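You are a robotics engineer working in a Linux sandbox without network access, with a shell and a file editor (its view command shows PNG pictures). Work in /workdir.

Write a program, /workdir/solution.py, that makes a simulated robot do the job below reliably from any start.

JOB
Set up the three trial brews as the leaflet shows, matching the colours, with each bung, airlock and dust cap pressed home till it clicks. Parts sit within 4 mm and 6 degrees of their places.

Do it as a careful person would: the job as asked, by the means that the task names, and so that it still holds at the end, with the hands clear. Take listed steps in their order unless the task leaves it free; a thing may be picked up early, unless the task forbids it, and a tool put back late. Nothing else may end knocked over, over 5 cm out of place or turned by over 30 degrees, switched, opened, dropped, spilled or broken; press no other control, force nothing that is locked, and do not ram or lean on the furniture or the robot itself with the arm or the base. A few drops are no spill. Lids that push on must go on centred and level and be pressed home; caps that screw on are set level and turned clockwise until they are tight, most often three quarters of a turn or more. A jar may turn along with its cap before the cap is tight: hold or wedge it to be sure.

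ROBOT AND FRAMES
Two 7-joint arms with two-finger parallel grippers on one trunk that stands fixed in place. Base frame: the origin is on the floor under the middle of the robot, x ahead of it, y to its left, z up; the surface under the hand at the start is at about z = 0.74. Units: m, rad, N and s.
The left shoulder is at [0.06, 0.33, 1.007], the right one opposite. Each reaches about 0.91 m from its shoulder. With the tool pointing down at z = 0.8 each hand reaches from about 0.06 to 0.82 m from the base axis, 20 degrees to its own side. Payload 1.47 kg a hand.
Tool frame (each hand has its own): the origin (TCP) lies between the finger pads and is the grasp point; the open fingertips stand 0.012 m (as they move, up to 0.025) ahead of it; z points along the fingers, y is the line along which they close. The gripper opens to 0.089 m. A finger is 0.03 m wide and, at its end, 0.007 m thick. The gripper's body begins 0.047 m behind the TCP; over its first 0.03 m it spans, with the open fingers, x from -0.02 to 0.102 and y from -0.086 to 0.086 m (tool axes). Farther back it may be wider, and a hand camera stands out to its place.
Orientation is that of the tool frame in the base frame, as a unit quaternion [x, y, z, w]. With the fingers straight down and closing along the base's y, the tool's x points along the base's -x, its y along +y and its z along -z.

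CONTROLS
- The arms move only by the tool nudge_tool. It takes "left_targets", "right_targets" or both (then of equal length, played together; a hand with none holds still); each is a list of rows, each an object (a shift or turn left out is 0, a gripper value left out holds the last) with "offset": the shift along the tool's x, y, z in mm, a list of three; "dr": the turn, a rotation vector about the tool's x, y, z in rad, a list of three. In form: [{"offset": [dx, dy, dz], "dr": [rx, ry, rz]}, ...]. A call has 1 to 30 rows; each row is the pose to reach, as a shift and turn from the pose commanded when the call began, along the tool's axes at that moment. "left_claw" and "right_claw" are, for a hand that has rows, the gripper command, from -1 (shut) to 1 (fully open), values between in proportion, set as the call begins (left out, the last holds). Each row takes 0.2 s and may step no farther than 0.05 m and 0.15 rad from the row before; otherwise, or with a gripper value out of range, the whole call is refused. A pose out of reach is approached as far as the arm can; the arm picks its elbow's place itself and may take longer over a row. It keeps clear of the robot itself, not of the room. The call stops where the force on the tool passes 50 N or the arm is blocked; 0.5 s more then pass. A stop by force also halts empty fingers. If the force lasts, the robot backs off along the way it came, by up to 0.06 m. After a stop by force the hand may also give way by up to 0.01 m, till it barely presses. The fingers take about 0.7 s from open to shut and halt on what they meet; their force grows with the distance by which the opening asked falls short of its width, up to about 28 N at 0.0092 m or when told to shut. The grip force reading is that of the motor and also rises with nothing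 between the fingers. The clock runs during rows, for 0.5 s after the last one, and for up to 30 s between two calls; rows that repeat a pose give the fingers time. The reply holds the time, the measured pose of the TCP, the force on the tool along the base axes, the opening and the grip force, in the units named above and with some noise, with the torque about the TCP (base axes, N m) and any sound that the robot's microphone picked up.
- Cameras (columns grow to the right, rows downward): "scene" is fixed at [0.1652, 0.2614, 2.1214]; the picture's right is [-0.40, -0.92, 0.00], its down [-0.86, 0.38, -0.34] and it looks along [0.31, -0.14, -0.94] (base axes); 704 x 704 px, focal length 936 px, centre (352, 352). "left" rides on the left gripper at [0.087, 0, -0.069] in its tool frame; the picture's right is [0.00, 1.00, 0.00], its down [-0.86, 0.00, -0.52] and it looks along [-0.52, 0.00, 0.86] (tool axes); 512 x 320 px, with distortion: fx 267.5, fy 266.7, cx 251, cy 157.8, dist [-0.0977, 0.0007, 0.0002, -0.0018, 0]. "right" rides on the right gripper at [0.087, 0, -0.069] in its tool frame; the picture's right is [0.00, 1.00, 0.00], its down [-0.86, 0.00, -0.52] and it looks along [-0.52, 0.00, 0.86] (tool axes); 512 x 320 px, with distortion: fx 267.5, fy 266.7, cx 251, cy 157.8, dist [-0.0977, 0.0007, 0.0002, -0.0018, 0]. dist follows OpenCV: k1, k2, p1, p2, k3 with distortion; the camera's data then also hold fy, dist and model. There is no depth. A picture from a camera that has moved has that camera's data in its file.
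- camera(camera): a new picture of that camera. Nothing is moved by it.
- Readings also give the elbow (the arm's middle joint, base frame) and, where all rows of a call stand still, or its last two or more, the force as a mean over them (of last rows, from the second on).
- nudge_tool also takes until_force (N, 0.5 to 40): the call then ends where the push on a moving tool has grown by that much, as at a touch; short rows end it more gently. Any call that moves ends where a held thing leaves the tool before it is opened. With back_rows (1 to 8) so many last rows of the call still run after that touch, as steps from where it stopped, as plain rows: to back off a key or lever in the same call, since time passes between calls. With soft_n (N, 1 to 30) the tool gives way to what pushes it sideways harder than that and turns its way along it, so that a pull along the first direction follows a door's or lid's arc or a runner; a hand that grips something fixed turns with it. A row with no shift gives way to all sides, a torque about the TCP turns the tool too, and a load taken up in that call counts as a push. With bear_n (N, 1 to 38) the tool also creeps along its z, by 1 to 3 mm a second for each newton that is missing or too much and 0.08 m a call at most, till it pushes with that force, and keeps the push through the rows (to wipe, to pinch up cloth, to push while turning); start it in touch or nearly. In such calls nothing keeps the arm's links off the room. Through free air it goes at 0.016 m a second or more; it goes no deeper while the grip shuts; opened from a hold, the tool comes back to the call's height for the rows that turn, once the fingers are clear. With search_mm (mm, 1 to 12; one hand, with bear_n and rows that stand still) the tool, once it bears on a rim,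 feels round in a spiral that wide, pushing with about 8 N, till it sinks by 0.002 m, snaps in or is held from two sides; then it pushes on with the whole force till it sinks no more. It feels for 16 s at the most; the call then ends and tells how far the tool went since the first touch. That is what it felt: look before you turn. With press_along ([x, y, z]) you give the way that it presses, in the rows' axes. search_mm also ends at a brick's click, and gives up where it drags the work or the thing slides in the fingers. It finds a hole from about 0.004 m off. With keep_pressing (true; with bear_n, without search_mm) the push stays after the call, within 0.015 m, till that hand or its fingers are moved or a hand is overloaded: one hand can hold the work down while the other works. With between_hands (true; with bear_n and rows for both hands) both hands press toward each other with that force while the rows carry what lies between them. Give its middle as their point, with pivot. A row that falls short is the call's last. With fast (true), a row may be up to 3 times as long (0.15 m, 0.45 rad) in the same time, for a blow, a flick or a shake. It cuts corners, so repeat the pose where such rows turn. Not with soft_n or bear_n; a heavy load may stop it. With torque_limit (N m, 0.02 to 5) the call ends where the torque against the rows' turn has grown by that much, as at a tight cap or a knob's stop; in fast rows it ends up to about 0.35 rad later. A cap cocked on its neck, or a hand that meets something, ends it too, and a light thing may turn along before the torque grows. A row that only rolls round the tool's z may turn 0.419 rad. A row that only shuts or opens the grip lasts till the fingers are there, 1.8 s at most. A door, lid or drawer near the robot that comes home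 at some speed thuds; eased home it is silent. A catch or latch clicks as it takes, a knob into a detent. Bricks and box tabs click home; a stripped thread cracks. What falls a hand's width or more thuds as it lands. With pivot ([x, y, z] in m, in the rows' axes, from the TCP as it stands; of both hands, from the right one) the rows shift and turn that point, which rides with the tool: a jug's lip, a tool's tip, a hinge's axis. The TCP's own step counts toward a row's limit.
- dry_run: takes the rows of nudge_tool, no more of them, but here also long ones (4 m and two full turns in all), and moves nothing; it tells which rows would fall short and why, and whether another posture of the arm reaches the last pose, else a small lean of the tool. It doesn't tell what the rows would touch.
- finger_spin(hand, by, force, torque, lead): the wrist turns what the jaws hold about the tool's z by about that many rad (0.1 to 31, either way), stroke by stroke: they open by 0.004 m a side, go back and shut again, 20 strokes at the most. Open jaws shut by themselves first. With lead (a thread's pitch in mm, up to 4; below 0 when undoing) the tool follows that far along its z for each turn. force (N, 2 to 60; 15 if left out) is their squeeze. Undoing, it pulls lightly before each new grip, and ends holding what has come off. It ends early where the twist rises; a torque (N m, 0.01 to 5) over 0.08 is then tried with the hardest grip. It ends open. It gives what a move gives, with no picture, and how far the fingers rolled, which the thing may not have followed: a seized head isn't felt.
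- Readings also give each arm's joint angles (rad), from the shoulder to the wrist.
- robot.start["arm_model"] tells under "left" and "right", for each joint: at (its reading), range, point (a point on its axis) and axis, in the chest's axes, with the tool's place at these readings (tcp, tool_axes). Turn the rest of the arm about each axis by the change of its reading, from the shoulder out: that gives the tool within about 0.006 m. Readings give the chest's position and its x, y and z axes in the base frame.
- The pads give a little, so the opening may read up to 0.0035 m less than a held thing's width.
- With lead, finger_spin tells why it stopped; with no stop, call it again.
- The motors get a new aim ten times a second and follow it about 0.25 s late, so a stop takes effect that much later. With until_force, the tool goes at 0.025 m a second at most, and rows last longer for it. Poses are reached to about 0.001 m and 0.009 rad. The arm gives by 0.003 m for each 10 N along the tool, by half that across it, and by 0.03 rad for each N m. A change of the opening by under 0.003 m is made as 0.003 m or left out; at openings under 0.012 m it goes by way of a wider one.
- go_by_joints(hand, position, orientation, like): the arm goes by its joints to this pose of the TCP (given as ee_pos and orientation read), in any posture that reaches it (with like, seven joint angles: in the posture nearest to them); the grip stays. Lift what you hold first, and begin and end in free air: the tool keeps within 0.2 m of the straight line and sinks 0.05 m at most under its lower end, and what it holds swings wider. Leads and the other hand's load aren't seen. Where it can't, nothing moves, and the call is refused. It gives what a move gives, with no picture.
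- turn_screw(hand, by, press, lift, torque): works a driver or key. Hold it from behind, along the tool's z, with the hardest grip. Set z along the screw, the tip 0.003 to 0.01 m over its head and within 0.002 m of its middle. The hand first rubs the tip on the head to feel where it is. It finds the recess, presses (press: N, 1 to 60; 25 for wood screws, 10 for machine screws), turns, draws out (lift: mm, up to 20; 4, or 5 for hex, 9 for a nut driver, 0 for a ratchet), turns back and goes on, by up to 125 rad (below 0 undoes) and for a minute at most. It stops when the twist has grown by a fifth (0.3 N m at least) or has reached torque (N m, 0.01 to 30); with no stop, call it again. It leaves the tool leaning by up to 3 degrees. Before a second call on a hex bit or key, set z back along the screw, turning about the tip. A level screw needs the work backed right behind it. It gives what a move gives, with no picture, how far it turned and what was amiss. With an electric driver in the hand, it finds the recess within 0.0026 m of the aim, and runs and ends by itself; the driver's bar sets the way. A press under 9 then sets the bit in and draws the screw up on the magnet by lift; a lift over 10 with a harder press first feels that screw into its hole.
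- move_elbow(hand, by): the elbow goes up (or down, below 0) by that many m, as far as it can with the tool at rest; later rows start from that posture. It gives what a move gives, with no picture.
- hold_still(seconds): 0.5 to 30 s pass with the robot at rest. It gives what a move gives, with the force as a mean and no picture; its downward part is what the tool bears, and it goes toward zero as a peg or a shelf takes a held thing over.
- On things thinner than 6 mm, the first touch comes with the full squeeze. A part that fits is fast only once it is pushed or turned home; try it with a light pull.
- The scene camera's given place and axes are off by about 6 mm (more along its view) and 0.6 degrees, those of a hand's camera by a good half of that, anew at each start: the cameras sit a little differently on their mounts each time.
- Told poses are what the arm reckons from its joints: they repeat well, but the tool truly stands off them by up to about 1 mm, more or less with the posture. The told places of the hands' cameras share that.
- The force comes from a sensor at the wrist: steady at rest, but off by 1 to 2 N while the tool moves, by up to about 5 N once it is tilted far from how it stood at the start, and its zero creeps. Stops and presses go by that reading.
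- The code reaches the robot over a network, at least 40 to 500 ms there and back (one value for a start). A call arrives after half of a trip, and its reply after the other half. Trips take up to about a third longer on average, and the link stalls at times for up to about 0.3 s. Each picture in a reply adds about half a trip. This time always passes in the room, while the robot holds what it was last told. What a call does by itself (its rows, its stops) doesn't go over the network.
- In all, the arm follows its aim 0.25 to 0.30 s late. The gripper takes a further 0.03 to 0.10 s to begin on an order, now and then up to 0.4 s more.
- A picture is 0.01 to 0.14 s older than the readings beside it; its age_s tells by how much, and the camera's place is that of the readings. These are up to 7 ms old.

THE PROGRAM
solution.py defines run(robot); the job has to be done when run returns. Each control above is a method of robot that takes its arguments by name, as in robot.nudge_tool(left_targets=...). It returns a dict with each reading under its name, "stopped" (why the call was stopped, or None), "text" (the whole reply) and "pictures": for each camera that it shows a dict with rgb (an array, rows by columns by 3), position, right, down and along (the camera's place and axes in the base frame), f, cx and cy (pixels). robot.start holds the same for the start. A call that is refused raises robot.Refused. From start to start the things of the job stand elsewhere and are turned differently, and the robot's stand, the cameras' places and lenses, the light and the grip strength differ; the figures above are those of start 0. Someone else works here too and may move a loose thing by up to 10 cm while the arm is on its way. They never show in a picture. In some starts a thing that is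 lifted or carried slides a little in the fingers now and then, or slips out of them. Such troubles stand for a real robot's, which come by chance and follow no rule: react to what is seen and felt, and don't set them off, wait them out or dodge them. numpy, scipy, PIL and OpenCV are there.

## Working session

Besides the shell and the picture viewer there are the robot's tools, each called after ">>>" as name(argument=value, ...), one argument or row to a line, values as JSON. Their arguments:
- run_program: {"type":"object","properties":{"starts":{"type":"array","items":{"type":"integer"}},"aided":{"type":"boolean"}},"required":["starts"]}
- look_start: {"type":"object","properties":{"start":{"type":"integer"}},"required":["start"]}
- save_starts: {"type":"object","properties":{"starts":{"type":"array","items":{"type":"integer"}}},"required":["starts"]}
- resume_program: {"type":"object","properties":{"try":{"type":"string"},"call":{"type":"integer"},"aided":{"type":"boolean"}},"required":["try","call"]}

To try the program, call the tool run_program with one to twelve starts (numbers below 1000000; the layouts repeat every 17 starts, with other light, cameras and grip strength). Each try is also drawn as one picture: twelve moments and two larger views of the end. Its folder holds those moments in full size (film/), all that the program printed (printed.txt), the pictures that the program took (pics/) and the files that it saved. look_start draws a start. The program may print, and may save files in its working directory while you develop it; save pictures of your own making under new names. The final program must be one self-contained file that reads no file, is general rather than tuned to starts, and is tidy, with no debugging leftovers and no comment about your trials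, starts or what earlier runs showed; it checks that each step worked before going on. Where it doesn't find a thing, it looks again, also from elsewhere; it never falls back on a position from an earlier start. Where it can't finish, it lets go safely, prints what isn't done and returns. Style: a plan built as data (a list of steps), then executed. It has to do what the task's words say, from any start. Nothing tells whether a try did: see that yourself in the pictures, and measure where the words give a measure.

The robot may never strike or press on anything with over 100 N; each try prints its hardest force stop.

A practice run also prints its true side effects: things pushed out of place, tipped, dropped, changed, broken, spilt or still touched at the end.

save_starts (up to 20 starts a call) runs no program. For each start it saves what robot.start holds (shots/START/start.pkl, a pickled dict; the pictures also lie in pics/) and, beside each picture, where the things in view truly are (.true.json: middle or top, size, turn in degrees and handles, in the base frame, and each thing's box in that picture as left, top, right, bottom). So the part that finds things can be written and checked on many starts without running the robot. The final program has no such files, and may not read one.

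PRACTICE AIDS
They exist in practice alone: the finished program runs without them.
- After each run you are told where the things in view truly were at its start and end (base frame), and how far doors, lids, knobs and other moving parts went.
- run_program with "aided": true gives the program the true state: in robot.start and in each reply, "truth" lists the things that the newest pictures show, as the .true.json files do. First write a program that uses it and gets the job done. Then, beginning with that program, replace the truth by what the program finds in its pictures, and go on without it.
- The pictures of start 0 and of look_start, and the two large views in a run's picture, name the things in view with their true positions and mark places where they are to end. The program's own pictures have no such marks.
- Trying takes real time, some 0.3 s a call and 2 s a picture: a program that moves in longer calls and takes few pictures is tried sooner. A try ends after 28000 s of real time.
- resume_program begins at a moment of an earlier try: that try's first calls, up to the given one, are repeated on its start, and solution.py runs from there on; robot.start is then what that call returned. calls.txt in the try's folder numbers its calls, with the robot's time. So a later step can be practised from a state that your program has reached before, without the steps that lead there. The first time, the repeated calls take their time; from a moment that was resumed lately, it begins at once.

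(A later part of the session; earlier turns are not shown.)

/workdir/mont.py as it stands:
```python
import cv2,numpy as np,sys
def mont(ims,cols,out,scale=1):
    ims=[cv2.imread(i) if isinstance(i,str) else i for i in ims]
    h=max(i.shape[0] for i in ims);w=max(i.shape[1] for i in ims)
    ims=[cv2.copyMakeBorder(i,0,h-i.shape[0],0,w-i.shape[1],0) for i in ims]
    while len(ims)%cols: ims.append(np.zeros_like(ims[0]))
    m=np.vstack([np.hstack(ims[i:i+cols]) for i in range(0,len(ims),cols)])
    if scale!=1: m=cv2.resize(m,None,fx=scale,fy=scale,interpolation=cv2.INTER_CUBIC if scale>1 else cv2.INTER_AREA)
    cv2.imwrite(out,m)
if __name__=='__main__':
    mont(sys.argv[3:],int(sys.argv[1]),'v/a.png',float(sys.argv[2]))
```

```bash
cd /workdir && grep -n "blue dust cap" runs/026_start17/log.txt | cut -c1-230 | head -20; echo; grep -v "= probe" runs/026_start24/log.txt | awk '$1>=330 && $1<=900' | cut -c1-230 | head -70
```

```text
134: 594   893 place blue dust cap
135: 604   908  = prepare blue dust cap at [0.673, -0.19, 0.756] lean 0.0 az 0 | ERR [0.2, -1.5, 0.5] tilt 0 cred 1.53  0.7 r fam(0.0, 45, 1) c1.5(h1.0) lean45 az15 op52
136: 615   924  = look_past blue dust cap at [0.673, -0.192, 0.836] lean 12.9 az 16 | ERR [-1.0, -2.1, 5.3] tilt 0 in hand [-9.5, 1.5, 17.3] [ 0.848  0.    -0.53 ] gap 0.0352
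139: 619   932  = look_past blue dust cap at [0.733, -0.071, 0.96] lean 0.2 az -104 | ERR [1.3, -3.8, 4.9] tilt 13 in hand [-9.6, 1.4, 17.2] [ 0.848 -0.    -0.531] gap 0.0352
140: 623   936  = look_past blue dust cap at [0.636, -0.086, 0.96] lean 0.2 az -108 | ERR [0.7, -2.9, 4.7] tilt 13 in hand [-9.6, 1.4, 17.2] [ 0.848  0.    -0.531] gap 0.0352
150: 658   983  = look_past blue dust cap at [0.734, -0.071, 0.963] lean 3.6 az -108 | ERR [0.7, -3.5, 6.6] tilt 15 in hand [-7.3, 1.3, 15.2] [ 0.814  0.    -0.581] gap 0.0352
151: 662   987  = look_past blue dust cap at [0.637, -0.087, 0.963] lean 3.6 az -108 | ERR [0.5, -3.7, 5.6] tilt 15 in hand [-7.3, 1.3, 15.1] [ 0.814  0.    -0.581] gap 0.0352
171: 741  1082  = look_past blue dust cap at [0.734, -0.071, 0.96] lean 0.3 az -164 | ERR [0.0, -2.7, 6.5] tilt 18 in hand [-7.3, 1.2, 15.1] [ 0.814 -0.    -0.581] gap 0.0352
172: 745  1086  = look_past blue dust cap at [0.637, -0.086, 0.96] lean 0.3 az -171 | ERR [0.6, -3.1, 6.7] tilt 18 in hand [-7.3, 1.3, 15.1] [ 0.814  0.    -0.581] gap 0.0352
192: 824  1178  = look_past blue dust cap at [0.734, -0.069, 0.96] lean 0.1 az -147 | ERR [1.0, -3.5, 6.7] tilt 17 in hand [-7.3, 1.3, 15.1] [ 0.814 -0.    -0.581] gap 0.0352
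193: 828  1183  = look_past blue dust cap at [0.637, -0.085, 0.959] lean 0.1 az -158 | ERR [0.7, -3.0, 6.0] tilt 17 in hand [-7.3, 1.3, 15.2] [ 0.813 -0.    -0.582] gap 0.0352
212: 909  1284  TROUBLE in insert : the blue dust cap would not go in
216: 914  1296 place blue dust cap
217: 925  1313  = prepare blue dust cap at [0.446, -0.248, 0.746] lean 180.0 az -180 | ERR [1.0, 0.2, 0.5] tilt 180 cred 1.35 DETOUR 2.7 l fam(0.0, 120, -1) c3.4(h1.9) lean60 az-45 op52
218: 938  1333  = look_past blue dust cap at [0.447, -0.248, 0.818] lean 174.8 az -44 | ERR [0.6, -0.5, -3.5] tilt 180 in hand [-16.2, 0.2, 19.7] [-0.814 -0.     0.58 ] gap 0.036
222: 963  1378  = prepare blue dust cap at [0.439, 0.265, 0.746] lean 180.0 az 0 | ERR [0.3, 0.2, 0.5] tilt 180 cred 1.28 DETOUR 2.7 r fam(0.0, 120, -1) c3.4(h1.9) lean60 az60 op52
223: 976  1397  = look_past blue dust cap at [0.439, 0.265, 0.822] lean 179.5 az 35 | ERR [0.2, -0.3, -0.3] tilt 180 in hand [-14.6, 0.1, 17.8] [-0.864 -0.     0.504] gap 0.0356
227: 994  1430  = prepare blue dust cap at [0.455, -0.247, 0.759] lean 89.9 az 177 | ERR [2.6, 1.2, 0.7] tilt 90 cred 1.57  1.0 l fam(0.0, 90, -1) c1.5(h0.9) lean15 az-93 op52
228:1006  1446  = look_past blue dust cap at [0.454, -0.245, 0.835] lean 89.8 az 177 | ERR [1.4, 0.8, 2.3] tilt 90 in hand [-8.1, 0.1, 16.5] [-1.    -0.    -0.003] gap 0.0364
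231:1011  1453  = look_past blue dust cap at [0.735, 0.085, 0.959] lean 0.2 az -92 | ERR [-0.5, 3.2, -2.2] tilt 1 in hand [-8.2, 0.1, 16.4] [-1.    -0.    -0.002] gap 0.0364

 331   517  = look_past blue bung at [0.504, -0.297, 0.838] lean 1.6 az 56 | ERR [-0.2, 0.2, -0.8] tilt 0 in hand [0.3, 0.1, 27.8] [ 0.03  0.   -1.  ] gap 0.0244
 331   517  = take gap 0.0244 in hand [0.3, 0.1, 27.8] [ 0.03  0.   -1.  ]
 331   517  = replan r fam() c0.1(h0.0) lean2 az45 op45
 334   520  = look_past blue bung at [0.557, -0.096, 0.929] lean 0.1 az 15 | ERR [-0.6, -0.4, -0.5] tilt 1 in hand [0.3, 0.1, 27.8] [ 0.029  0.    -1.   ] gap 0.0244
 338   524  = look_past blue bung at [0.621, -0.16, 0.894] lean 0.1 az 161 | ERR [-0.1, 0.0, -0.1] tilt 2 in hand [0.4, 0.1, 27.8] [ 0.029  0.    -1.   ] gap 0.0244
 338   524  = fit_brew blue bottle at [0.583, -0.07, 0.822] lean 0.1 az -171 | ERR [-0.8, -0.4, 0.5] tilt 0 cred 0.98
 349   538  !  snap
 350   539  = push off [0.8, 0.7, -2.0] F [1.4, 0.5, 3.9] clicked True
 352   542 place yellow airlock
 363   557  = prepare yellow airlock at [0.719, -0.307, 0.755] lean 91.0 az 99 | ERR [-0.9, -0.2, 1.4] tilt 90 cred 1.03  1.0 r fam(0.024, 75, 1) c1.6(h0.6) lean16 az-81 op46
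 371   570  TROUBLE in take : the yellow airlock is no longer where it was
 371   570 recover 
 371   570 place yellow airlock
 380   582  = prepare yellow airlock at [0.719, -0.308, 0.756] lean 91.2 az 99 | ERR [-1.0, -1.3, 1.7] tilt 90 cred 0.88  1.0 r fam(0.024, 75, -1) c1.6(h0.8) lean16 az-81 op46
 391   597  = look_past yellow airlock at [0.719, -0.307, 0.83] lean 91.3 az 99 | ERR [-0.1, 0.6, 0.8] tilt 90 in hand [17.2, 0.0, 22.4] [-0.966 -0.    -0.258] gap 0.0299
 391   597  = take gap 0.0299 in hand [17.2, 0.0, 22.4] [-0.966 -0.    -0.258]
 391   597  = replan r fam() c0.5(h0.0) lean75 az90 op47
 395   604  = look_past yellow airlock at [0.509, -0.03, 0.925] lean 0.2 az 9 | ERR [-0.7, 0.9, 0.8] tilt 1 in hand [17.1, 0.1, 22.3] [-0.966 -0.    -0.259] gap 0.0299
 398   607  = look_past yellow airlock at [0.45, -0.029, 0.925] lean 0.2 az -44 | ERR [-1.3, 0.7, 1.0] tilt 1 in hand [16.9, 0.1, 22.2] [-0.965 -0.    -0.262] gap 0.0299
 398   607  = fit_brew yellow bottle at [0.54, 0.012, 0.823] lean 2.0 az 54 | ERR [-0.9, 3.1, 2.2] tilt 0 cred 1.23
 429   648  = replan r fam() c0.3(h0.0) lean75 az90 op47
 433   652  = look_past yellow airlock at [0.479, 0.01, 0.925] lean 0.1 az 49 | ERR [-0.8, 1.4, 0.8] tilt 1 in hand [17.0, 0.1, 22.3] [-0.965 -0.    -0.264] gap 0.0299
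 437   656  = look_past yellow airlock at [0.509, -0.069, 0.925] lean 0.2 az -38 | ERR [-0.8, 1.7, 1.7] tilt 1 in hand [17.0, 0.1, 22.3] [-0.964 -0.    -0.264] gap 0.0299
 437   656  = fit_brew yellow bottle at [0.54, 0.012, 0.823] lean 2.5 az 56 | ERR [-2.0, 3.1, 2.3] tilt 0 cred 1.20
 503   741  = replan r fam() c0.3(h0.0) lean75 az90 op47
 507   745  = look_past yellow airlock at [0.479, 0.011, 0.925] lean 0.3 az -50 | ERR [-0.6, 1.6, 1.0] tilt 1 in hand [17.0, 0.1, 22.3] [-0.964 -0.    -0.266] gap 0.0299
 511   749  = look_past yellow airlock at [0.509, -0.069, 0.925] lean 0.3 az -61 | ERR [-0.8, 1.7, 0.7] tilt 1 in hand [16.9, 0.1, 22.3] [-0.964 -0.    -0.267] gap 0.0299
 511   749  = fit_brew yellow bottle at [0.54, 0.013, 0.823] lean 2.1 az 48 | ERR [-2.0, 3.6, 2.2] tilt 0 cred 1.20
 582   837  = replan r fam() c0.2(h0.0) lean75 az90 op46
 586   841  = look_past yellow airlock at [0.48, 0.01, 0.925] lean 0.1 az -119 | ERR [-1.3, 2.1, 0.8] tilt 2 in hand [17.0, 0.1, 22.4] [-0.964 -0.    -0.268] gap 0.0293
 590   845  = look_past yellow airlock at [0.51, -0.069, 0.925] lean 0.2 az -110 | ERR [-0.5, 1.7, 1.3] tilt 2 in hand [16.8, 0.1, 22.3] [-0.963 -0.    -0.269] gap 0.0293
 590   845  = fit_brew yellow bottle at [0.54, 0.013, 0.823] lean 2.4 az 51 | ERR [-1.9, 2.7, 2.2] tilt 0 cred 1.19
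 654   926  TROUBLE in insert : the yellow airlock would not go in
 654   926 recover 
 654   926  set_aside 
 654   926   = replan r fam() c0.3(h0.0) lean16 az90 op46
 660   940 place blue airlock
 670   954  = prepare blue airlock at [0.691, -0.426, 0.755] lean 89.8 az 12 | ERR [-1.4, 0.7, 0.5] tilt 90 cred 1.16  0.6 r fam(0.024, 90, 1) c0.9(h0.6) lean0 az12 op46
 684   974  = look_past blue airlock at [0.69, -0.426, 0.83] lean 89.5 az 13 | ERR [-1.3, 0.2, 0.1] tilt 90 in hand [-12.1, 0.0, 12.8] [ 1.    -0.    -0.002] gap 0.0297
 684   974  = take gap 0.0297 in hand [-12.1, 0.0, 12.8] [ 1.    -0.    -0.002]
 684   974  = replan r fam() c0.5(h0.0) lean90 az120 op47
 688   980  = look_past blue airlock at [0.546, -0.183, 0.925] lean 0.1 az 163 | ERR [-0.4, 2.3, 0.5] tilt 0 in hand [-12.1, 0.0, 12.8] [ 1.    -0.    -0.001] gap 0.0297
 692   986  = look_past blue airlock at [0.568, -0.046, 0.99] lean 109.9 az 120 | ERR [1.1, -0.2, 1.0] tilt 110 in hand [-12.0, 0.0, 12.8] [ 1.    -0.    -0.001] gap 0.0297
 692   986  = fit_brew blue bottle at [0.584, -0.069, 0.822] lean 0.3 az -166 | ERR [0.4, 0.3, 1.1] tilt 0 cred 1.26
 701  1000  !  snap
 702  1001  = push off [0.1, 1.1, -0.8] F [1.4, 3.5, 6.8] clicked True
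 704  1004 place red airlock
 716  1023  = prepare red airlock at [0.337, -0.296, 0.755] lean 89.9 az -120 | ERR [-1.1, 0.6, -0.1] tilt 90 cred 1.17  1.4 r fam(0.024, 75, 1) c2.1(h0.5) lean15 az60 op46
 731  1047  = look_past red airlock at [0.336, -0.294, 0.831] lean 89.1 az -120 | ERR [-0.7, 0.7, 0.7] tilt 90 in hand [-10.0, 0.1, 19.6] [ 0.962 -0.    -0.272] gap 0.0293
 731  1047  = take gap 0.0293 in hand [-10.0, 0.1, 19.6] [ 0.962 -0.    -0.272]
 731  1047  = replan r fam() c0.3(h0.0) lean74 az60 op46
 735  1054  = look_past red airlock at [0.516, -0.056, 0.924] lean 0.4 az -172 | ERR [0.2, 0.7, 1.4] tilt 1 in hand [-9.8, 0.1, 19.7] [ 0.962 -0.    -0.272] gap 0.0293
 739  1059  = look_past red airlock at [0.4, 0.103, 0.924] lean 0.2 az -141 | ERR [0.5, 0.7, 1.5] tilt 1 in hand [-9.9, 0.1, 19.7] [ 0.962 -0.    -0.273] gap 0.0293
 739  1059  = fit_brew red bottle at [0.498, 0.09, 0.821] lean 0.2 az 29 | ERR [0.1, 1.5, 0.4] tilt 0 cred 1.47
 763  1090  !  snap
 764  1091  = push off [0.4, -1.3, 1.7] F [1.9, 1.2, 8.9] clicked True
 766  1094 place yellow airlock
 779  1112  = prepare yellow airlock at [0.378, 0.236, 0.755] lean 90.2 az -90 | ERR [-0.3, 1.7, 0.6] tilt 90 cred 1.17  0.1 r fam(0.024, 75, 1) c0.9(h0.5) lean15 az90 op46
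 791  1128  = look_past yellow airlock at [0.377, 0.238, 0.829] lean 89.8 az -90 | ERR [-0.8, 2.8, 0.2] tilt 90 in hand [-9.0, 0.0, 20.3] [ 0.965  0.    -0.263] gap 0.0299
 791  1128  = take gap 0.0299 in hand [-9.0, 0.0, 20.3] [ 0.965  0.    -0.263]
 791  1128  = replan r fam() c0.4(h0.0) lean75 az45 op47
 796  1139  = look_past yellow airlock at [0.45, 0.048, 0.924] lean 0.1 az -82 | ERR [0.4, 1.3, -0.5] tilt 0 in hand [-9.0, 0.1, 20.2] [ 0.965 -0.    -0.262] gap 0.0299
 802  1149  = look_past yellow airlock at [0.549, -0.108, 0.924] lean 0.2 az 104 | ERR [0.9, 1.2, -1.2] tilt 2 in hand [-9.7, 0.1, 19.5] [ 0.966 -0.    -0.259] gap 0.0297
 802  1149  = fit_brew yellow bottle at [0.543, 0.011, 0.821] lean 0.0 az 107 | ERR [0.7, 1.5, 0.5] tilt 0 cred 1.46
 826  1184  !  snap
 827  1186  = push off [-0.3, -1.2, -1.3] F [3.0, 0.1, 4.0] clicked True
 829  1188 place red dust cap
 839  1205  = prepare red dust cap at [0.565, -0.279, 0.756] lean 0.0 az 0 | ERR [-0.8, 0.6, 0.5] tilt 0 cred 1.45  -0.1 r fam(0.0, 0, 1) c0.6(h0.4) lean0 az0 op52
 850  1222  = look_past red dust cap at [0.564, -0.279, 0.831] lean 0.2 az -10 | ERR [-1.6, 0.1, -0.8] tilt 0 in hand [0.5, 0.1, 21.4] [ 0.011 -0.    -1.   ] gap 0.0361
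 850  1222  = take gap 0.0361 in hand [0.5, 0.1, 21.4] [ 0.011 -0.    -1.   ]
```

```bash
cd /workdir && cat src/g_parts.py src/e_fit.py
```

```text
# ----------------------------------------------------------------------------------------------
# Finding the parts
# ----------------------------------------------------------------------------------------------
FLOOR = (TABLE + BOARD_TOP) / 2
CREDIBLE, ABSENT = 0.7, 0.42                                        # credibilities at which a part is there, and is not


def sightings(views, shade, cells, taken, count):
    """Points above some cells of the floor plan at which the views agree on a colour."""
    big = shade.endswith("bottle")
    points = cells[:, :, None] + np.array((0.77, 0.785, 0.8, 0.815) if big else (0.752, 0.762, 0.775, 0.79, 0.805))[:, None] * UP
    agreed = votes(views, shade, points, min(len(views), 3) - 0.5) ** 2
    agreed *= clearance(taken, points[..., None, :], enough=0.01) > 0.005
    agreed = ndimage.gaussian_filter(agreed, np.array((1, 1, 0)) * (0.015 if big else 0.005) / CELL)
    found = []
    for index in peaks(agreed, (5, 5, 5), 3 * count, 0.08):
        around = tuple(slice(max(i - 2, 0), i + 3) for i in index)
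        point = np.average(points[around].reshape(-1, 3), 0, agreed[around].ravel() ** 4)
        if len(found) < count and all(norm(point - other) > (0.05 if big else 0.018) for other in found):
            found.append(point)
    return found


@lru_cache
def resting(kind):
    """The ways a part can rest on a floor: its axes, its middles and points in its coloured bulk."""
    axes = [UP, -UP]
    for lean in np.radians((12, 25, 45, 60, 70, 80, 90, 112, 135)):
        axes += list(heading(circle(max(6, round(24 * np.sin(lean))))) * np.sin(lean) + UP * np.cos(lean))
    parts = [Part(kind, "", np.zeros(3), axis) for axis in axes if axis[2] > -0.01 or kind != CAP]
    parts = [replace(part, middle=-part.lowest * UP) for part in parts]
    cloud = np.random.default_rng(0).uniform((-1, -1, 0), 1, (2000, 3)) * (kind.radius, kind.radius, kind.height)
    cloud = cloud[distance_to(kind.painted, cloud[:, 2], norm(cloud[:, :2])) < 0][:60]
    return (np.array([part.axis for part in parts]), np.array([part.middle for part in parts]),
            np.array([apply(part.frame, cloud) for part in parts]))


def guesses(views, kind, colour, point, fixtures, floor=FLOOR, count=4):
    """The likeliest poses of a part that rests on a floor and whose colour shows at a point."""
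    shade, (axes, middles, bulk) = Part(kind, colour, point, UP).shade, resting(kind)
    base, step = np.r_[point[:2], floor], kind.radius / 6
    reach = round(0.7 * kind.size / step)
    shifts = grid(np.arange(-reach, reach + 1), np.arange(-reach, reach + 1), [0])
    cells = np.round(bulk / step).astype(int)
    low, high = cells.min((0, 1)) - shifts[-1], cells.max((0, 1)) + shifts[-1]
    agreed = votes(views, shade, base + step * grid(*map(np.arange, low, high + 1)), 2) ** 2
    size = high - low + 1
    strides = np.array([size[1] * size[2], size[2], 1])
    filled = np.array([agreed[(shifts @ strides)[:, None] + own].mean(1) for own in (cells - low) @ strides])
    weights = np.exp(40 * (filled - filled.max(1, keepdims=True)))
    middles = base + middles + step * weights @ shifts / weights.sum(1, keepdims=True)
    scores = np.zeros(len(axes))
    for view in views:
        where = window(view, point, 1.5 * kind.size)
        stride = max(1, round((where[1].stop - where[1].start) / 36))
        where = tuple(slice(span.start, span.stop, stride) for span in where)
        seen = view.open[where] > 0
        rays = view.camera.sights[where][seen] @ view.frame[:3, :3].T
        inside = ramp(outline_distance(view.eye, rays, middles - axes * kind.height / 2, axes, kind.painted), 0.002, -0.002)
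        scores += inside @ (view.maps[shade][where][seen] / 255 - 0.3) * (stride * norm(point - view.eye)) ** 2
    chosen, free = [], clearance(fixtures, bulk + (middles - resting(kind)[1])[:, None], enough=0.01) > -0.008
    for index in np.argsort(-scores):
        if len(chosen) < count and free[index] and all(axes[index] @ axes[other] < 0.8 for other in chosen):
            chosen.append(index)
    return [Part(kind, colour, middles[i], axes[i]) for i in chosen]


def neck_shown(views, bottle):
    """How clearly the glass of a bottle's neck shows where it should be."""
    points = apply(bottle.frame, grid((-0.007, 0.007), (-0.007, 0.007), (0.112, 0.12, 0.128)))
    return votes(views, "glass", points).mean()


def credibility(views, part):
    """How well the pictures bear out a part's pose."""
    return likeness(views, part) + 2 * edge_support(views, part) + (0.2 * neck_shown(views, part) if part.kind == BOTTLE else 0)


def faced(views, cap):
    """A cap, turned over if its top shows the edges of a hollow or its foot shows none."""
    face, verdict = (heading(circle(16))[:, None] * np.arange(0.003, 0.013, 0.0015)[:, None]).reshape(-1, 3), 0
    for view in views:
        facing = unit(view.eye - cap.middle) @ cap.axis
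        pixels = view.project(apply(cap.frame, face + (facing > 0) * CAP.height * UP))
        if abs(facing) > 0.4 and sample(view.open, pixels).min() > 0.9:
            grain, edges = np.percentile(sample(view.edges, pixels)[:, ::2].sum(1) / 10000, (25, 85))
            verdict += np.sign(facing) * (edges - grain - 0.22) / norm(view.eye - cap.middle) ** 2
    return replace(cap, axis=-cap.axis) if verdict > 0 else cap


def settled(views, part):
    """A part fitted to the pictures from a rough pose; straight, if that fits nearly as well."""
    if part.kind == BOTTLE:
        part = fit_edges(views, part, 0.4 * LOOSE)
    else:
        part = fit_edges(views, fit_outline(views, part), np.diag([0.002] * 3 + [0.05 + 0.25 * (part.kind == CAP)] * 3))
    if min(part.lean, np.pi - part.lean) < np.radians(12):
        straight = fit_edges(views, replace(part, axis=UP * np.sign(part.axis[2])), 0.1 * UNTURNED)
        if credibility(views, straight) > credibility(views, part) - 0.05:
            sag = min((TABLE - straight.lowest, BOARD_TOP - straight.lowest), key=abs)
            return replace(straight, middle=straight.middle + sag * (abs(sag) < 0.004) * UP)
    return part


def overlap(one, other):
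    middles, _ = one.balls()
    return other.distance(middles).min() < 0


def alike(one, other, within=0.008):
    return norm(one.middle - other.middle) < within and one.axis @ other.axis > 0.85


def candidates(views, kind, colour, points, fixtures):
    """Fits of a part at some points, each with its score. The last of the fixtures is the holder."""
    tried, found = [], []
    for point, floor in itertools.product(points, (FLOOR, HOLDER_TOP)):
        near = showing(views, point)
        if len(near) < 2 or floor > FLOOR and fixtures[-1].distance(np.r_[point[:2], floor]) > 0.001:
            continue
        rough = [(likeness(near, guess), guess) for guess in guesses(near, kind, colour, point, fixtures, floor)]
        for score, guess in rough:
            if score > max(0.2, 0.6 * max(score for score, _ in rough)) and not any(alike(guess, other) for other in tried):
                part = settled(near, guess)
                tried += [guess, part]
                sunk = 0.003 - clearance(fixtures, part.balls()[0][None], enough=0.01)[0]
                found.append((credibility(near, part) - 30 * max(abs(part.lowest - floor) - 0.008, sunk, 0), part))
    return sorted(found, key=lambda fit: -fit[0])[:8]


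def find_parts(views, kinds, colour, points, fixtures):
    """The parts of one colour that best explain some points."""
    options = [[fit for fit in candidates(views, kind, colour, points, fixtures) if fit[0] > CREDIBLE] + [(0.0, None)]
               for kind in kinds]

    def worth(choice):
        parts = [part for _, part in choice if part]
        apart = not any(overlap(one, other) for one, other in itertools.permutations(parts, 2))
        return sum((score - 0.5) ** 2 for score, part in choice if part) if apart else -1
    return [part for _, part in max(itertools.product(*options), key=worth) if part]


# ----------------------------------------------------------------------------------------------
# Fitting round parts to pictures. A freedom has a row for each way that a part may be off:
# a likely shift of its middle and of its axis.
# ----------------------------------------------------------------------------------------------
LOOSE = np.diag([0.02, 0.02, 0.02, 0.5, 0.5, 0.5])
UNTURNED, SLIDING = LOOSE[:3], LOOSE[:2]


def displaced(part, freedom, amounts):
    change = amounts @ freedom
    return part.middle + change[..., :3], unit(part.axis + change[..., 3:])


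def outline_distance(eyes, rays, feet, axes, cylinders):
    """How far rays pass outside the outline of a round part (below 0: inside), for each of many poses."""
    feet, axes = np.atleast_2d(feet), np.atleast_2d(axes)
    moments = np.cross(eyes, rays)
    cosine = axes @ rays.T
    sine = np.sqrt(np.maximum(1 - cosine ** 2, 1e-8))
    across = np.abs(axes @ moments.T - np.cross(axes, feet) @ rays.T) / sine
    foot_on_rays = np.cross(rays, moments)
    along = (axes @ foot_on_rays.T - np.sum(axes * feet, 1)[:, None] + cosine * (feet @ rays.T)) / sine
    nearest = np.inf
    for low, high, radius in cylinders:
        beyond = np.abs(along - (low + high) / 2 * sine) - (high - low) / 2 * sine
        thin = np.maximum(radius * np.abs(cosine), 1e-4)
        u, v = np.maximum(beyond, 1e-7) / thin, across / radius
        size = np.sqrt(u * u + v * v)
        rim = size * (size - 1) / np.sqrt((u / thin) ** 2 + (v / radius) ** 2)
        end = np.where(beyond > 0, rim, beyond - thin * np.sqrt(np.maximum(1 - v * v, 0)))
        nearest = np.minimum(nearest, np.maximum(end, across - radius))
    return nearest


def window(view, point, radius):
    """The rows and columns of a view round a point."""
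    middle = view.project(point)
    half = 1.25 * radius * view.camera.focal[0] / max((point - view.eye) @ view.frame[:3, 2], 0.04)
    low = np.clip(middle - half, 0, view.camera.shape[::-1]).astype(int)
    high = np.clip(middle + half + 1, 0, view.camera.shape[::-1]).astype(int)
    return slice(low[1], high[1]), slice(low[0], high[0])


def drawn(view, part, cylinders):
    """A window round a part, and the distance of its pixels from the outline of some of its cylinders."""
    where = window(view, part.middle, part.kind.size + 0.008)
    rays = view.camera.sights[where] @ view.frame[:3, :3].T
    distance = outline_distance(view.eye, rays.reshape(-1, 3), part.foot, part.axis, cylinders)
    return where, distance.reshape(rays.shape[:2])


def likeness(views, part):
    """From 0 to 1: how well a part's colour fills its outline and stops there. Some views may be blocked."""
    scores = []
    for view in views:
        where, distance = drawn(view, part, part.kind.painted)
        seen, colour, inside = view.open[where], view.maps[part.shade][where] / 255, distance < 0
        if np.sum(seen * inside) > 0.4 * inside.sum():
            around = np.sum(seen * colour * ~inside * (distance < 0.005))
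            scores.append(np.sum(seen * inside * colour) / (np.sum(seen * inside) + around))
    return np.mean(sorted(scores)[len(scores) // 4:]) if scores else 0.0


def outline_edges(view, part, search):
    """Rays through the colour's edges that lie within some distance of the part's outline."""
    where, distance = drawn(view, part, part.kind.painted)
    if min(distance.shape) < 3:
        return np.zeros((0, 3))
    slope = np.stack(np.gradient(distance)[::-1], -1)
    steep = np.maximum(norm(slope), 1e-9)
    on = (np.abs(distance) < 0.5 * steep) & (steep < 2 * np.median(steep))
    if not on.any():
        return np.zeros((0, 3))
    normals = unit(slope[on])
    pixels = np.argwhere(on)[:, ::-1] + (where[1].start, where[0].start) - normals * (distance / steep)[on, None]
    span = np.clip(search * view.camera.focal[0] / norm(part.middle - view.eye), 2.0, 16.0)
    steps = np.arange(-round(span) - 3, round(span) + 3.1, 0.5)
    lines = pixels[:, None] + steps[:, None] * normals[:, None]
    colour = sample(view.map(part.shade), lines)
    fall = -ndimage.gaussian_filter1d(colour, 2.0, axis=1, order=1, mode="nearest")
    fall *= ndimage.minimum_filter1d(sample(view.open, lines), 7, axis=1) > 0.9
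    rows, peak = np.arange(len(lines)), (fall * np.exp(-0.5 * (steps / span) ** 2))[:, 5:-5].argmax(1) + 5
    found = (colour[rows, peak - 5] - colour[rows, peak + 5] > 0.4) & (fall[rows, peak] > 0.04)
    change = norm(ndimage.gaussian_filter1d(sample(np.sqrt(view.raw, dtype=np.float32), lines), 1.2, axis=1, order=1, mode="nearest"))
    near = peak[:, None] + np.arange(-4, 5)
    weight = (change[rows[:, None], near] * np.sqrt(np.maximum(fall[rows[:, None], near], 0))) ** 3 + 1e-18
    offset = np.sum(weight * steps[near], 1) / weight.sum(1)
    edges = (pixels + offset[:, None] * normals)[found]
    return view.rays(edges) if len(edges) else np.zeros((0, 3))


def fit_outline(views, part, freedom=LOOSE, search=0.005):
    """Moves a part onto the edges of its colour."""
    amounts, probes = np.zeros(len(freedom)), 1e-3 * np.eye(len(freedom) + 1, len(freedom), -1)
    for reach in (search, search * 0.6, 0.002, 0.001):
        now = Part(part.kind, part.colour, *displaced(part, freedom, amounts))
        edges = [outline_edges(view, now, reach) for view in views]
        if sum(map(len, edges)) < 12:
            break
        rays = np.concatenate(edges)
        eyes = np.concatenate([np.tile(view.eye, (len(found), 1)) for view, found in zip(views, edges)])
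        noise = 0.0001 + 0.002 * norm(eyes - now.middle)
        steepest = 2 * (norm(freedom[:, :3]) + part.kind.size * norm(freedom[:, 3:])) / noise[:, None]
        for _ in range(4):
            middles, axes = displaced(part, freedom, amounts + probes)
            miss = outline_distance(eyes, rays, middles - axes * part.kind.height / 2, axes, part.kind.painted) / noise
            slopes = np.clip((miss[1:] - miss[0]).T / 1e-3, -steepest, steepest)
            weight = 0.1 / (1 + (miss[0] / np.maximum(1.2, 0.5 * reach / noise)) ** 2) ** 2
            amounts = amounts - np.linalg.solve(slopes.T @ (weight[:, None] * slopes) + np.eye(len(freedom)),
                                                slopes.T @ (weight * miss[0]) + amounts)
    return Part(part.kind, part.colour, *displaced(part, freedom, amounts))


def edges_of(view, part):
    """Points on the rims and sides of a part that a view shows, with their pixels and their normals in the picture."""
    eye = apply(np.linalg.inv(part.frame), view.eye)
    spacing, points, ways = 0.012 * norm(view.eye - part.middle), [], []
    for height, radius in part.kind.rims:
        angles = circle(int(7 * radius / spacing) + 4)
        points.append(heading(angles) * radius + UP * height)
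        ways.append(heading(angles + np.pi / 2))
    for (low, high, radius), side in itertools.product(part.kind.walls, (-1, 1)):
        angle = np.arctan2(eye[1], eye[0]) + side * np.arccos(min(radius / norm(eye[:2]), 1))
        heights = np.linspace(low, high, int((high - low) * norm(unit(eye)[:2]) / spacing) + 2)[1:-1]
        points.append(heading(angle) * radius + UP * heights[:, None])
        ways.append(np.tile(UP, (len(heights), 1)))
    points, ways = np.concatenate(points), np.concatenate(ways)
    sights = points[:, None] + unit(eye - points)[:, None] * np.arange(0.002, 0.07, 0.002)[:, None]
    shown = distance_to(part.kind.painted, sights[..., 2], norm(sights[..., :2])).min(1) > -0.0004
    points, ways = apply(part.frame, points[shown]), ways[shown] @ part.frame[:3, :3].T
    pixels = view.project(points)
    normals = unit(view.project(points + 1e-4 * ways) - pixels)[:, ::-1] * (1, -1)
    seen = sample(view.open, pixels) > 0.9
    return points[seen], pixels[seen], normals[seen]


def edge_profiles(views, part, freedom, steps):
    """How edge-like the pictures are at some steps across a part's edges, and how far these move with each freedom."""
    profiles, slopes = [], []
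    for view in views:
        points, pixels, normals = edges_of(view, part)
        moves = freedom[:, None, :3] + np.cross(np.cross(part.axis, freedom[:, 3:])[:, None], points - part.middle)
        slopes.append(np.sum((view.project(points + 0.01 * moves) - pixels) * normals, -1) / 0.01)
        lines, (x, y) = pixels[:, None] + steps[:, None] * normals[:, None], normals.T
        across = np.einsum("nsk,kn->ns", sample(view.edges, lines), np.array([x * x, 2 * x * y, y * y]) / 10000)
        profiles.append(across * sample(view.open, lines))
    return np.concatenate(profiles).astype(np.float32), np.concatenate(slopes, 1).astype(np.float32)


def edge_support(views, part):
    """From 0 to 1: how much better a part's edges lie on edges of any colour than lines a little beside them."""
    profiles, _ = edge_profiles(views, part, SLIDING, np.array([0.0, -5, -3, 3, 5]))
    return np.sum(profiles[:, 0] - profiles[:, 1:].mean(1)) / max(len(profiles), 30)


def fit_edges(views, part, freedom, stickiness=0.006):
    """Moves a part onto edges of any colour; it stays where it is unless that fits clearly worse."""
    random, amounts = np.random.default_rng(0), np.zeros(len(freedom))
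    for spreads in ((1.0, 0.3, 0.15), (0.2, 0.1, 0.05), (0.04, 0.02, 0.01, 0.005)):
        now = Part(part.kind, part.colour, *displaced(part, freedom, amounts))
        spacing = 0.5 if spreads[0] == 1 else 0.2
        profiles, slopes = edge_profiles(views, now, freedom, spacing * np.arange(-60, 61))
        profiles[:, (0, -1)] = 0
        best, starts = np.zeros((1, len(freedom))), 121 * np.arange(len(profiles))
        for spread in spreads:
            count = 40 * 3 ** min(len(freedom), 4) if spread == 1 else 300
            tried = np.vstack([best, best[np.arange(count) % len(best)] + spread * random.normal(size=(count, len(freedom)))
                               * np.linspace(0.3, 1.3, count)[:, None]])
            places = np.clip(np.float32(tried / spacing) @ slopes + np.float32(60.5), 0, 120).astype(np.int32)
            support = profiles.ravel()[places + starts].sum(1) / max(len(profiles), 30)
            best = tried[np.argsort(stickiness * np.log1p(norm((amounts + tried) / 0.2) ** 2) - support)[:10]]
        amounts = amounts + best[0]
    return Part(part.kind, part.colour, *displaced(part, freedom, amounts))


def fit_in_hand(view, held):
    """A part in the jaws as a view shows it, in the tool frame. Unless it has clearly slid, it is only trimmed."""
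    part, jaws = held.moved(view.tool), view.tool[:3, 1]
    if part.kind == BUNG:
        squash = np.eye(3) + (min(view.gap / 0.0305, 1) - 1) * np.outer(jaws, jaws)
        view = copy.copy(view)
        view.eye = part.middle + np.linalg.solve(squash, view.eye - part.middle)
        view.frame = pose(squash @ view.frame[:3, :3], view.eye)
    sight, lever = unit(part.middle - view.eye), part.middle - apply(view.tool, 0.012 * UP)
    ways = np.array([np.r_[np.cross(jaws, sight), 0, 0, 0], np.r_[jaws, 0, 0, 0],
                     np.r_[np.cross(jaws, lever), np.cross(jaws, part.axis)], np.r_[sight, 0, 0, 0]])
    trimmed = fit_edges([view], part, ways[:3] * np.array([[0.0015], [0.0005], [0.02]]))
    slid = fit_edges([view], part, ways * np.array([[0.006], [0.0005], [0.15], [0.005]]), 0.003)
    clearly = 0.12 if part.kind == BOTTLE else 0.08
    best = slid if edge_support([view], slid) > edge_support([view], trimmed) + clearly else trimmed
    return best.moved(np.linalg.inv(view.tool))
```

```bash
cd /workdir && cat replay.py ld.py pv.py ih.py q4.py | head -220
```

```text
# usage: exec(open('replay.py').read()); job=replay('runs/014_start10', stop, own=True)  -> runs till call number `stop`, namespace G
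import pickle,glob,sys,time,cv2,numpy as np,io,contextlib
from mont import mont
class Stop(BaseException): pass
def records(d):
    f=open(d+'/rec.pkl','rb');out=[]
    while True:
        try: out.append(pickle.load(f))
        except Exception: return out
class Replayer:
    class Refused(Exception): pass
    def __init__(s,d,stop):
        s.d,s.stop,s.n,s.i=d,stop,0,0;s.rec=records(d);s.start=s.fill(s.rec[0][2]);s.files=sorted(glob.glob(d+'/pics/*.png'),key=lambda f:int(f.split('/')[-1].split('_')[0]))[3:]
    def fill(s,r):
        for h,p in r['pictures'].items(): p['rgb']=cv2.imread(f'{s.d}/pics/000_{h}.png' if s.i==0 else s.files.pop(0))[...,::-1].copy()
        return r
    def __getattr__(s,name):
        def call(**kw):
            s.i+=1
            if s.n>=s.stop or s.i>=len(s.rec): raise Stop()
            nm,k,r=s.rec[s.i]
            if nm!=name: print('DIVERGED at',s.n,nm,name);raise Stop()
            if isinstance(r,str): raise s.Refused(r)
            s.n+=1;return s.fill(r)
        return call
def replay(d,stop=10**9,own=True,quiet=True,patch=None):
    G=globals()
    if own: exec(compile(open(d+'/solution.py').read(),d+'/solution.py','exec'),G)
    else: exec(compile(open('solution.py').read(),'solution.py','exec'),G)
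    if patch: patch()
    try:
        with contextlib.redirect_stdout(io.StringIO()) if quiet else contextlib.nullcontext(): G['run'](Replayer(d,stop),record=False)
    except Stop as e:
        G['FRAMES']={};tb=e.__traceback__
        while tb: G['FRAMES'][tb.tb_frame.f_code.co_name]=dict(tb.tb_frame.f_locals);tb=tb.tb_next
    Dev.out=sys.stdout
    return Dev.job
src=open('data.py').read();exec(src[src.index('def overlay'):src.index('def close0')]);exec(src[src.index('def eov'):])
import glob,pickle,time
from mont import mont
exec(compile('\n\n'.join(open(f).read() for f in sorted(glob.glob('src/*.py'))),'src','exec'))
np.set_printoptions(suppress=True, linewidth=200, precision=3)
def cams_of(ds):
    out=[]
    for d in ds:
        c=Camera.__new__(Camera);c.__dict__.update(d);out.append(c)
    return out
def fat(s,cams):
    v=View.__new__(View);v.camera,v.raw,v.told,v.on_tool,v.gap=cams[s[0]],*s[1:];v.settle();v.paint();return v
def grey(m): return cv2.cvtColor(np.uint8(m),cv2.COLOR_GRAY2BGR)
# python3 pv.py run n0 n1 cols scale : montage of the pictures taken in my calls n0..n1
import sys,glob,pickle,cv2
from mont import mont
d='runs/'+sys.argv[1];n0,n1=int(sys.argv[2]),int(sys.argv[3])
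files=sorted(glob.glob(d+'/pics/*.png'),key=lambda f:int(f.split('/')[-1].split('_')[0]))[3:]
f=open(d+'/rec.pkl','rb');pickle.load(f);n=0;ims=[]
while True:
    try: nm,k,r=pickle.load(f)
    except Exception: break
    if isinstance(r,str): continue
    n+=1
    for h in r['pictures']:
        fn=files.pop(0)
        if n0<=n<=n1:
            im=cv2.imread(fn);cv2.putText(im,str(n),(5,20),0,0.6,(255,255,255),2);ims.append(im);print(n,fn)
mont(ims,int(sys.argv[4]),'v/a.png',float(sys.argv[5]))
exec(open('ld.py').read())
KN={k.name:k for k in KINDS};TN={"bottle": "trial bottle", "bung": "bored bung", "airlock": "airlock", "dust cap": "dust cap"}
def cases():
    for f in sorted(glob.glob('v/dump_*.pkl')):
        INH,C=pickle.load(open(f,'rb'));cams=cams_of(C)
        for n,s,a,b,truth in INH:
            v=fat(s,cams);a,b=(Part(KN[p[0]],*p[1:]) for p in (a,b))
            ts=[t for t in truth if t['name']==TN[a.kind.name]]
            w=a.moved(v.tool);t=min(ts,key=lambda t:norm(w.middle-t['centre'])) if ts else None
            if t and norm(w.middle-t['centre'])>0.03: t=None
            yield f[7:-4],n,v,a,b,t
def err(v,p,t):
    w=p.moved(v.tool);e=(w.middle-t['centre'])@v.tool[:3,:3]*1000
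    return e,np.degrees(w.lean)-t['tilt']
def eov(v,parts,centre,r,size=300,gain=1):
    p=v.project(centre);half=r*267/norm(centre-v.eye);S=size/2/half
    M=np.array([[S,0,size/2-S*p[0]],[0,S,size/2-S*p[1]]]);im=cv2.warpAffine(cv2.convertScaleAbs(v.raw[...,::-1].copy(),alpha=gain),M,(size,size),flags=cv2.INTER_CUBIC)
    for pt,col in zip(parts,((255,255,255),(0,255,0),(255,0,255))):
        P,px,n=edges_of(v,pt)
        for q in px@M[:,:2].T+M[:,2]: cv2.circle(im,(int(round(q[0])),int(round(q[1]))),1,col,-1)
    return im
exec(open('ih.py').read())
import sys
def evaluate(kind,f,K=None,show=False,data={}):
    if kind not in data:
        data[kind]=[c for c in cases() if c[3].kind.name==kind]
        for c in data[kind]: c[2].maps={c[3].shade:c[2].maps[c[3].shade],'glass':c[2].maps['glass']}
    out=[];last=None
    for d,n,v,a,b,t in data[kind]:
        p=mine if last is not None and np.allclose(last.middle,a.middle) else a
        p=replace(p,kind=K or p.kind);mine=f(v,p);last=b
        if t:
            e,tl=err(v,mine,t);s=unit(mine.middle-v.camera.on_tool[:3,3]);out.append((e@s,e@np.cross((0,1,0),s),e[1],abs(tl),credibility([v],mine.moved(v.tool))))
            if show and (norm(e)>4 or abs(tl)>3.5): print('  ',d,n,mine,err(v,p,t)[0].round(1),round(err(v,p,t)[1]),'->',e.round(1),round(tl))
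    out=np.array(out)
    print(kind,len(out),'med',np.median(out,0).round(2),'rms',np.sqrt((out**2).mean(0))[:4].round(2),'bad',(norm(out[:,:3])>4).sum(),(out[:,3]>3.5).sum(),'mincred',out[:,4].min().round(2),flush=True)
if __name__=='__main__' and len(sys.argv)>1:
    for k in sys.argv[1:]:
        if k=='dust cap':
            for rims in (CAP.rims,((0.0,0.0178),(0.013,0.017)),((0.0,0.0178),(0.013,0.0173)),((0.0,0.0178),(0.013,0.017),(0.012,0.018))):
                print(rims);evaluate(k,fit_in_hand,replace(CAP,rims=rims))
        else: evaluate(k,fit_in_hand,show=True)
```

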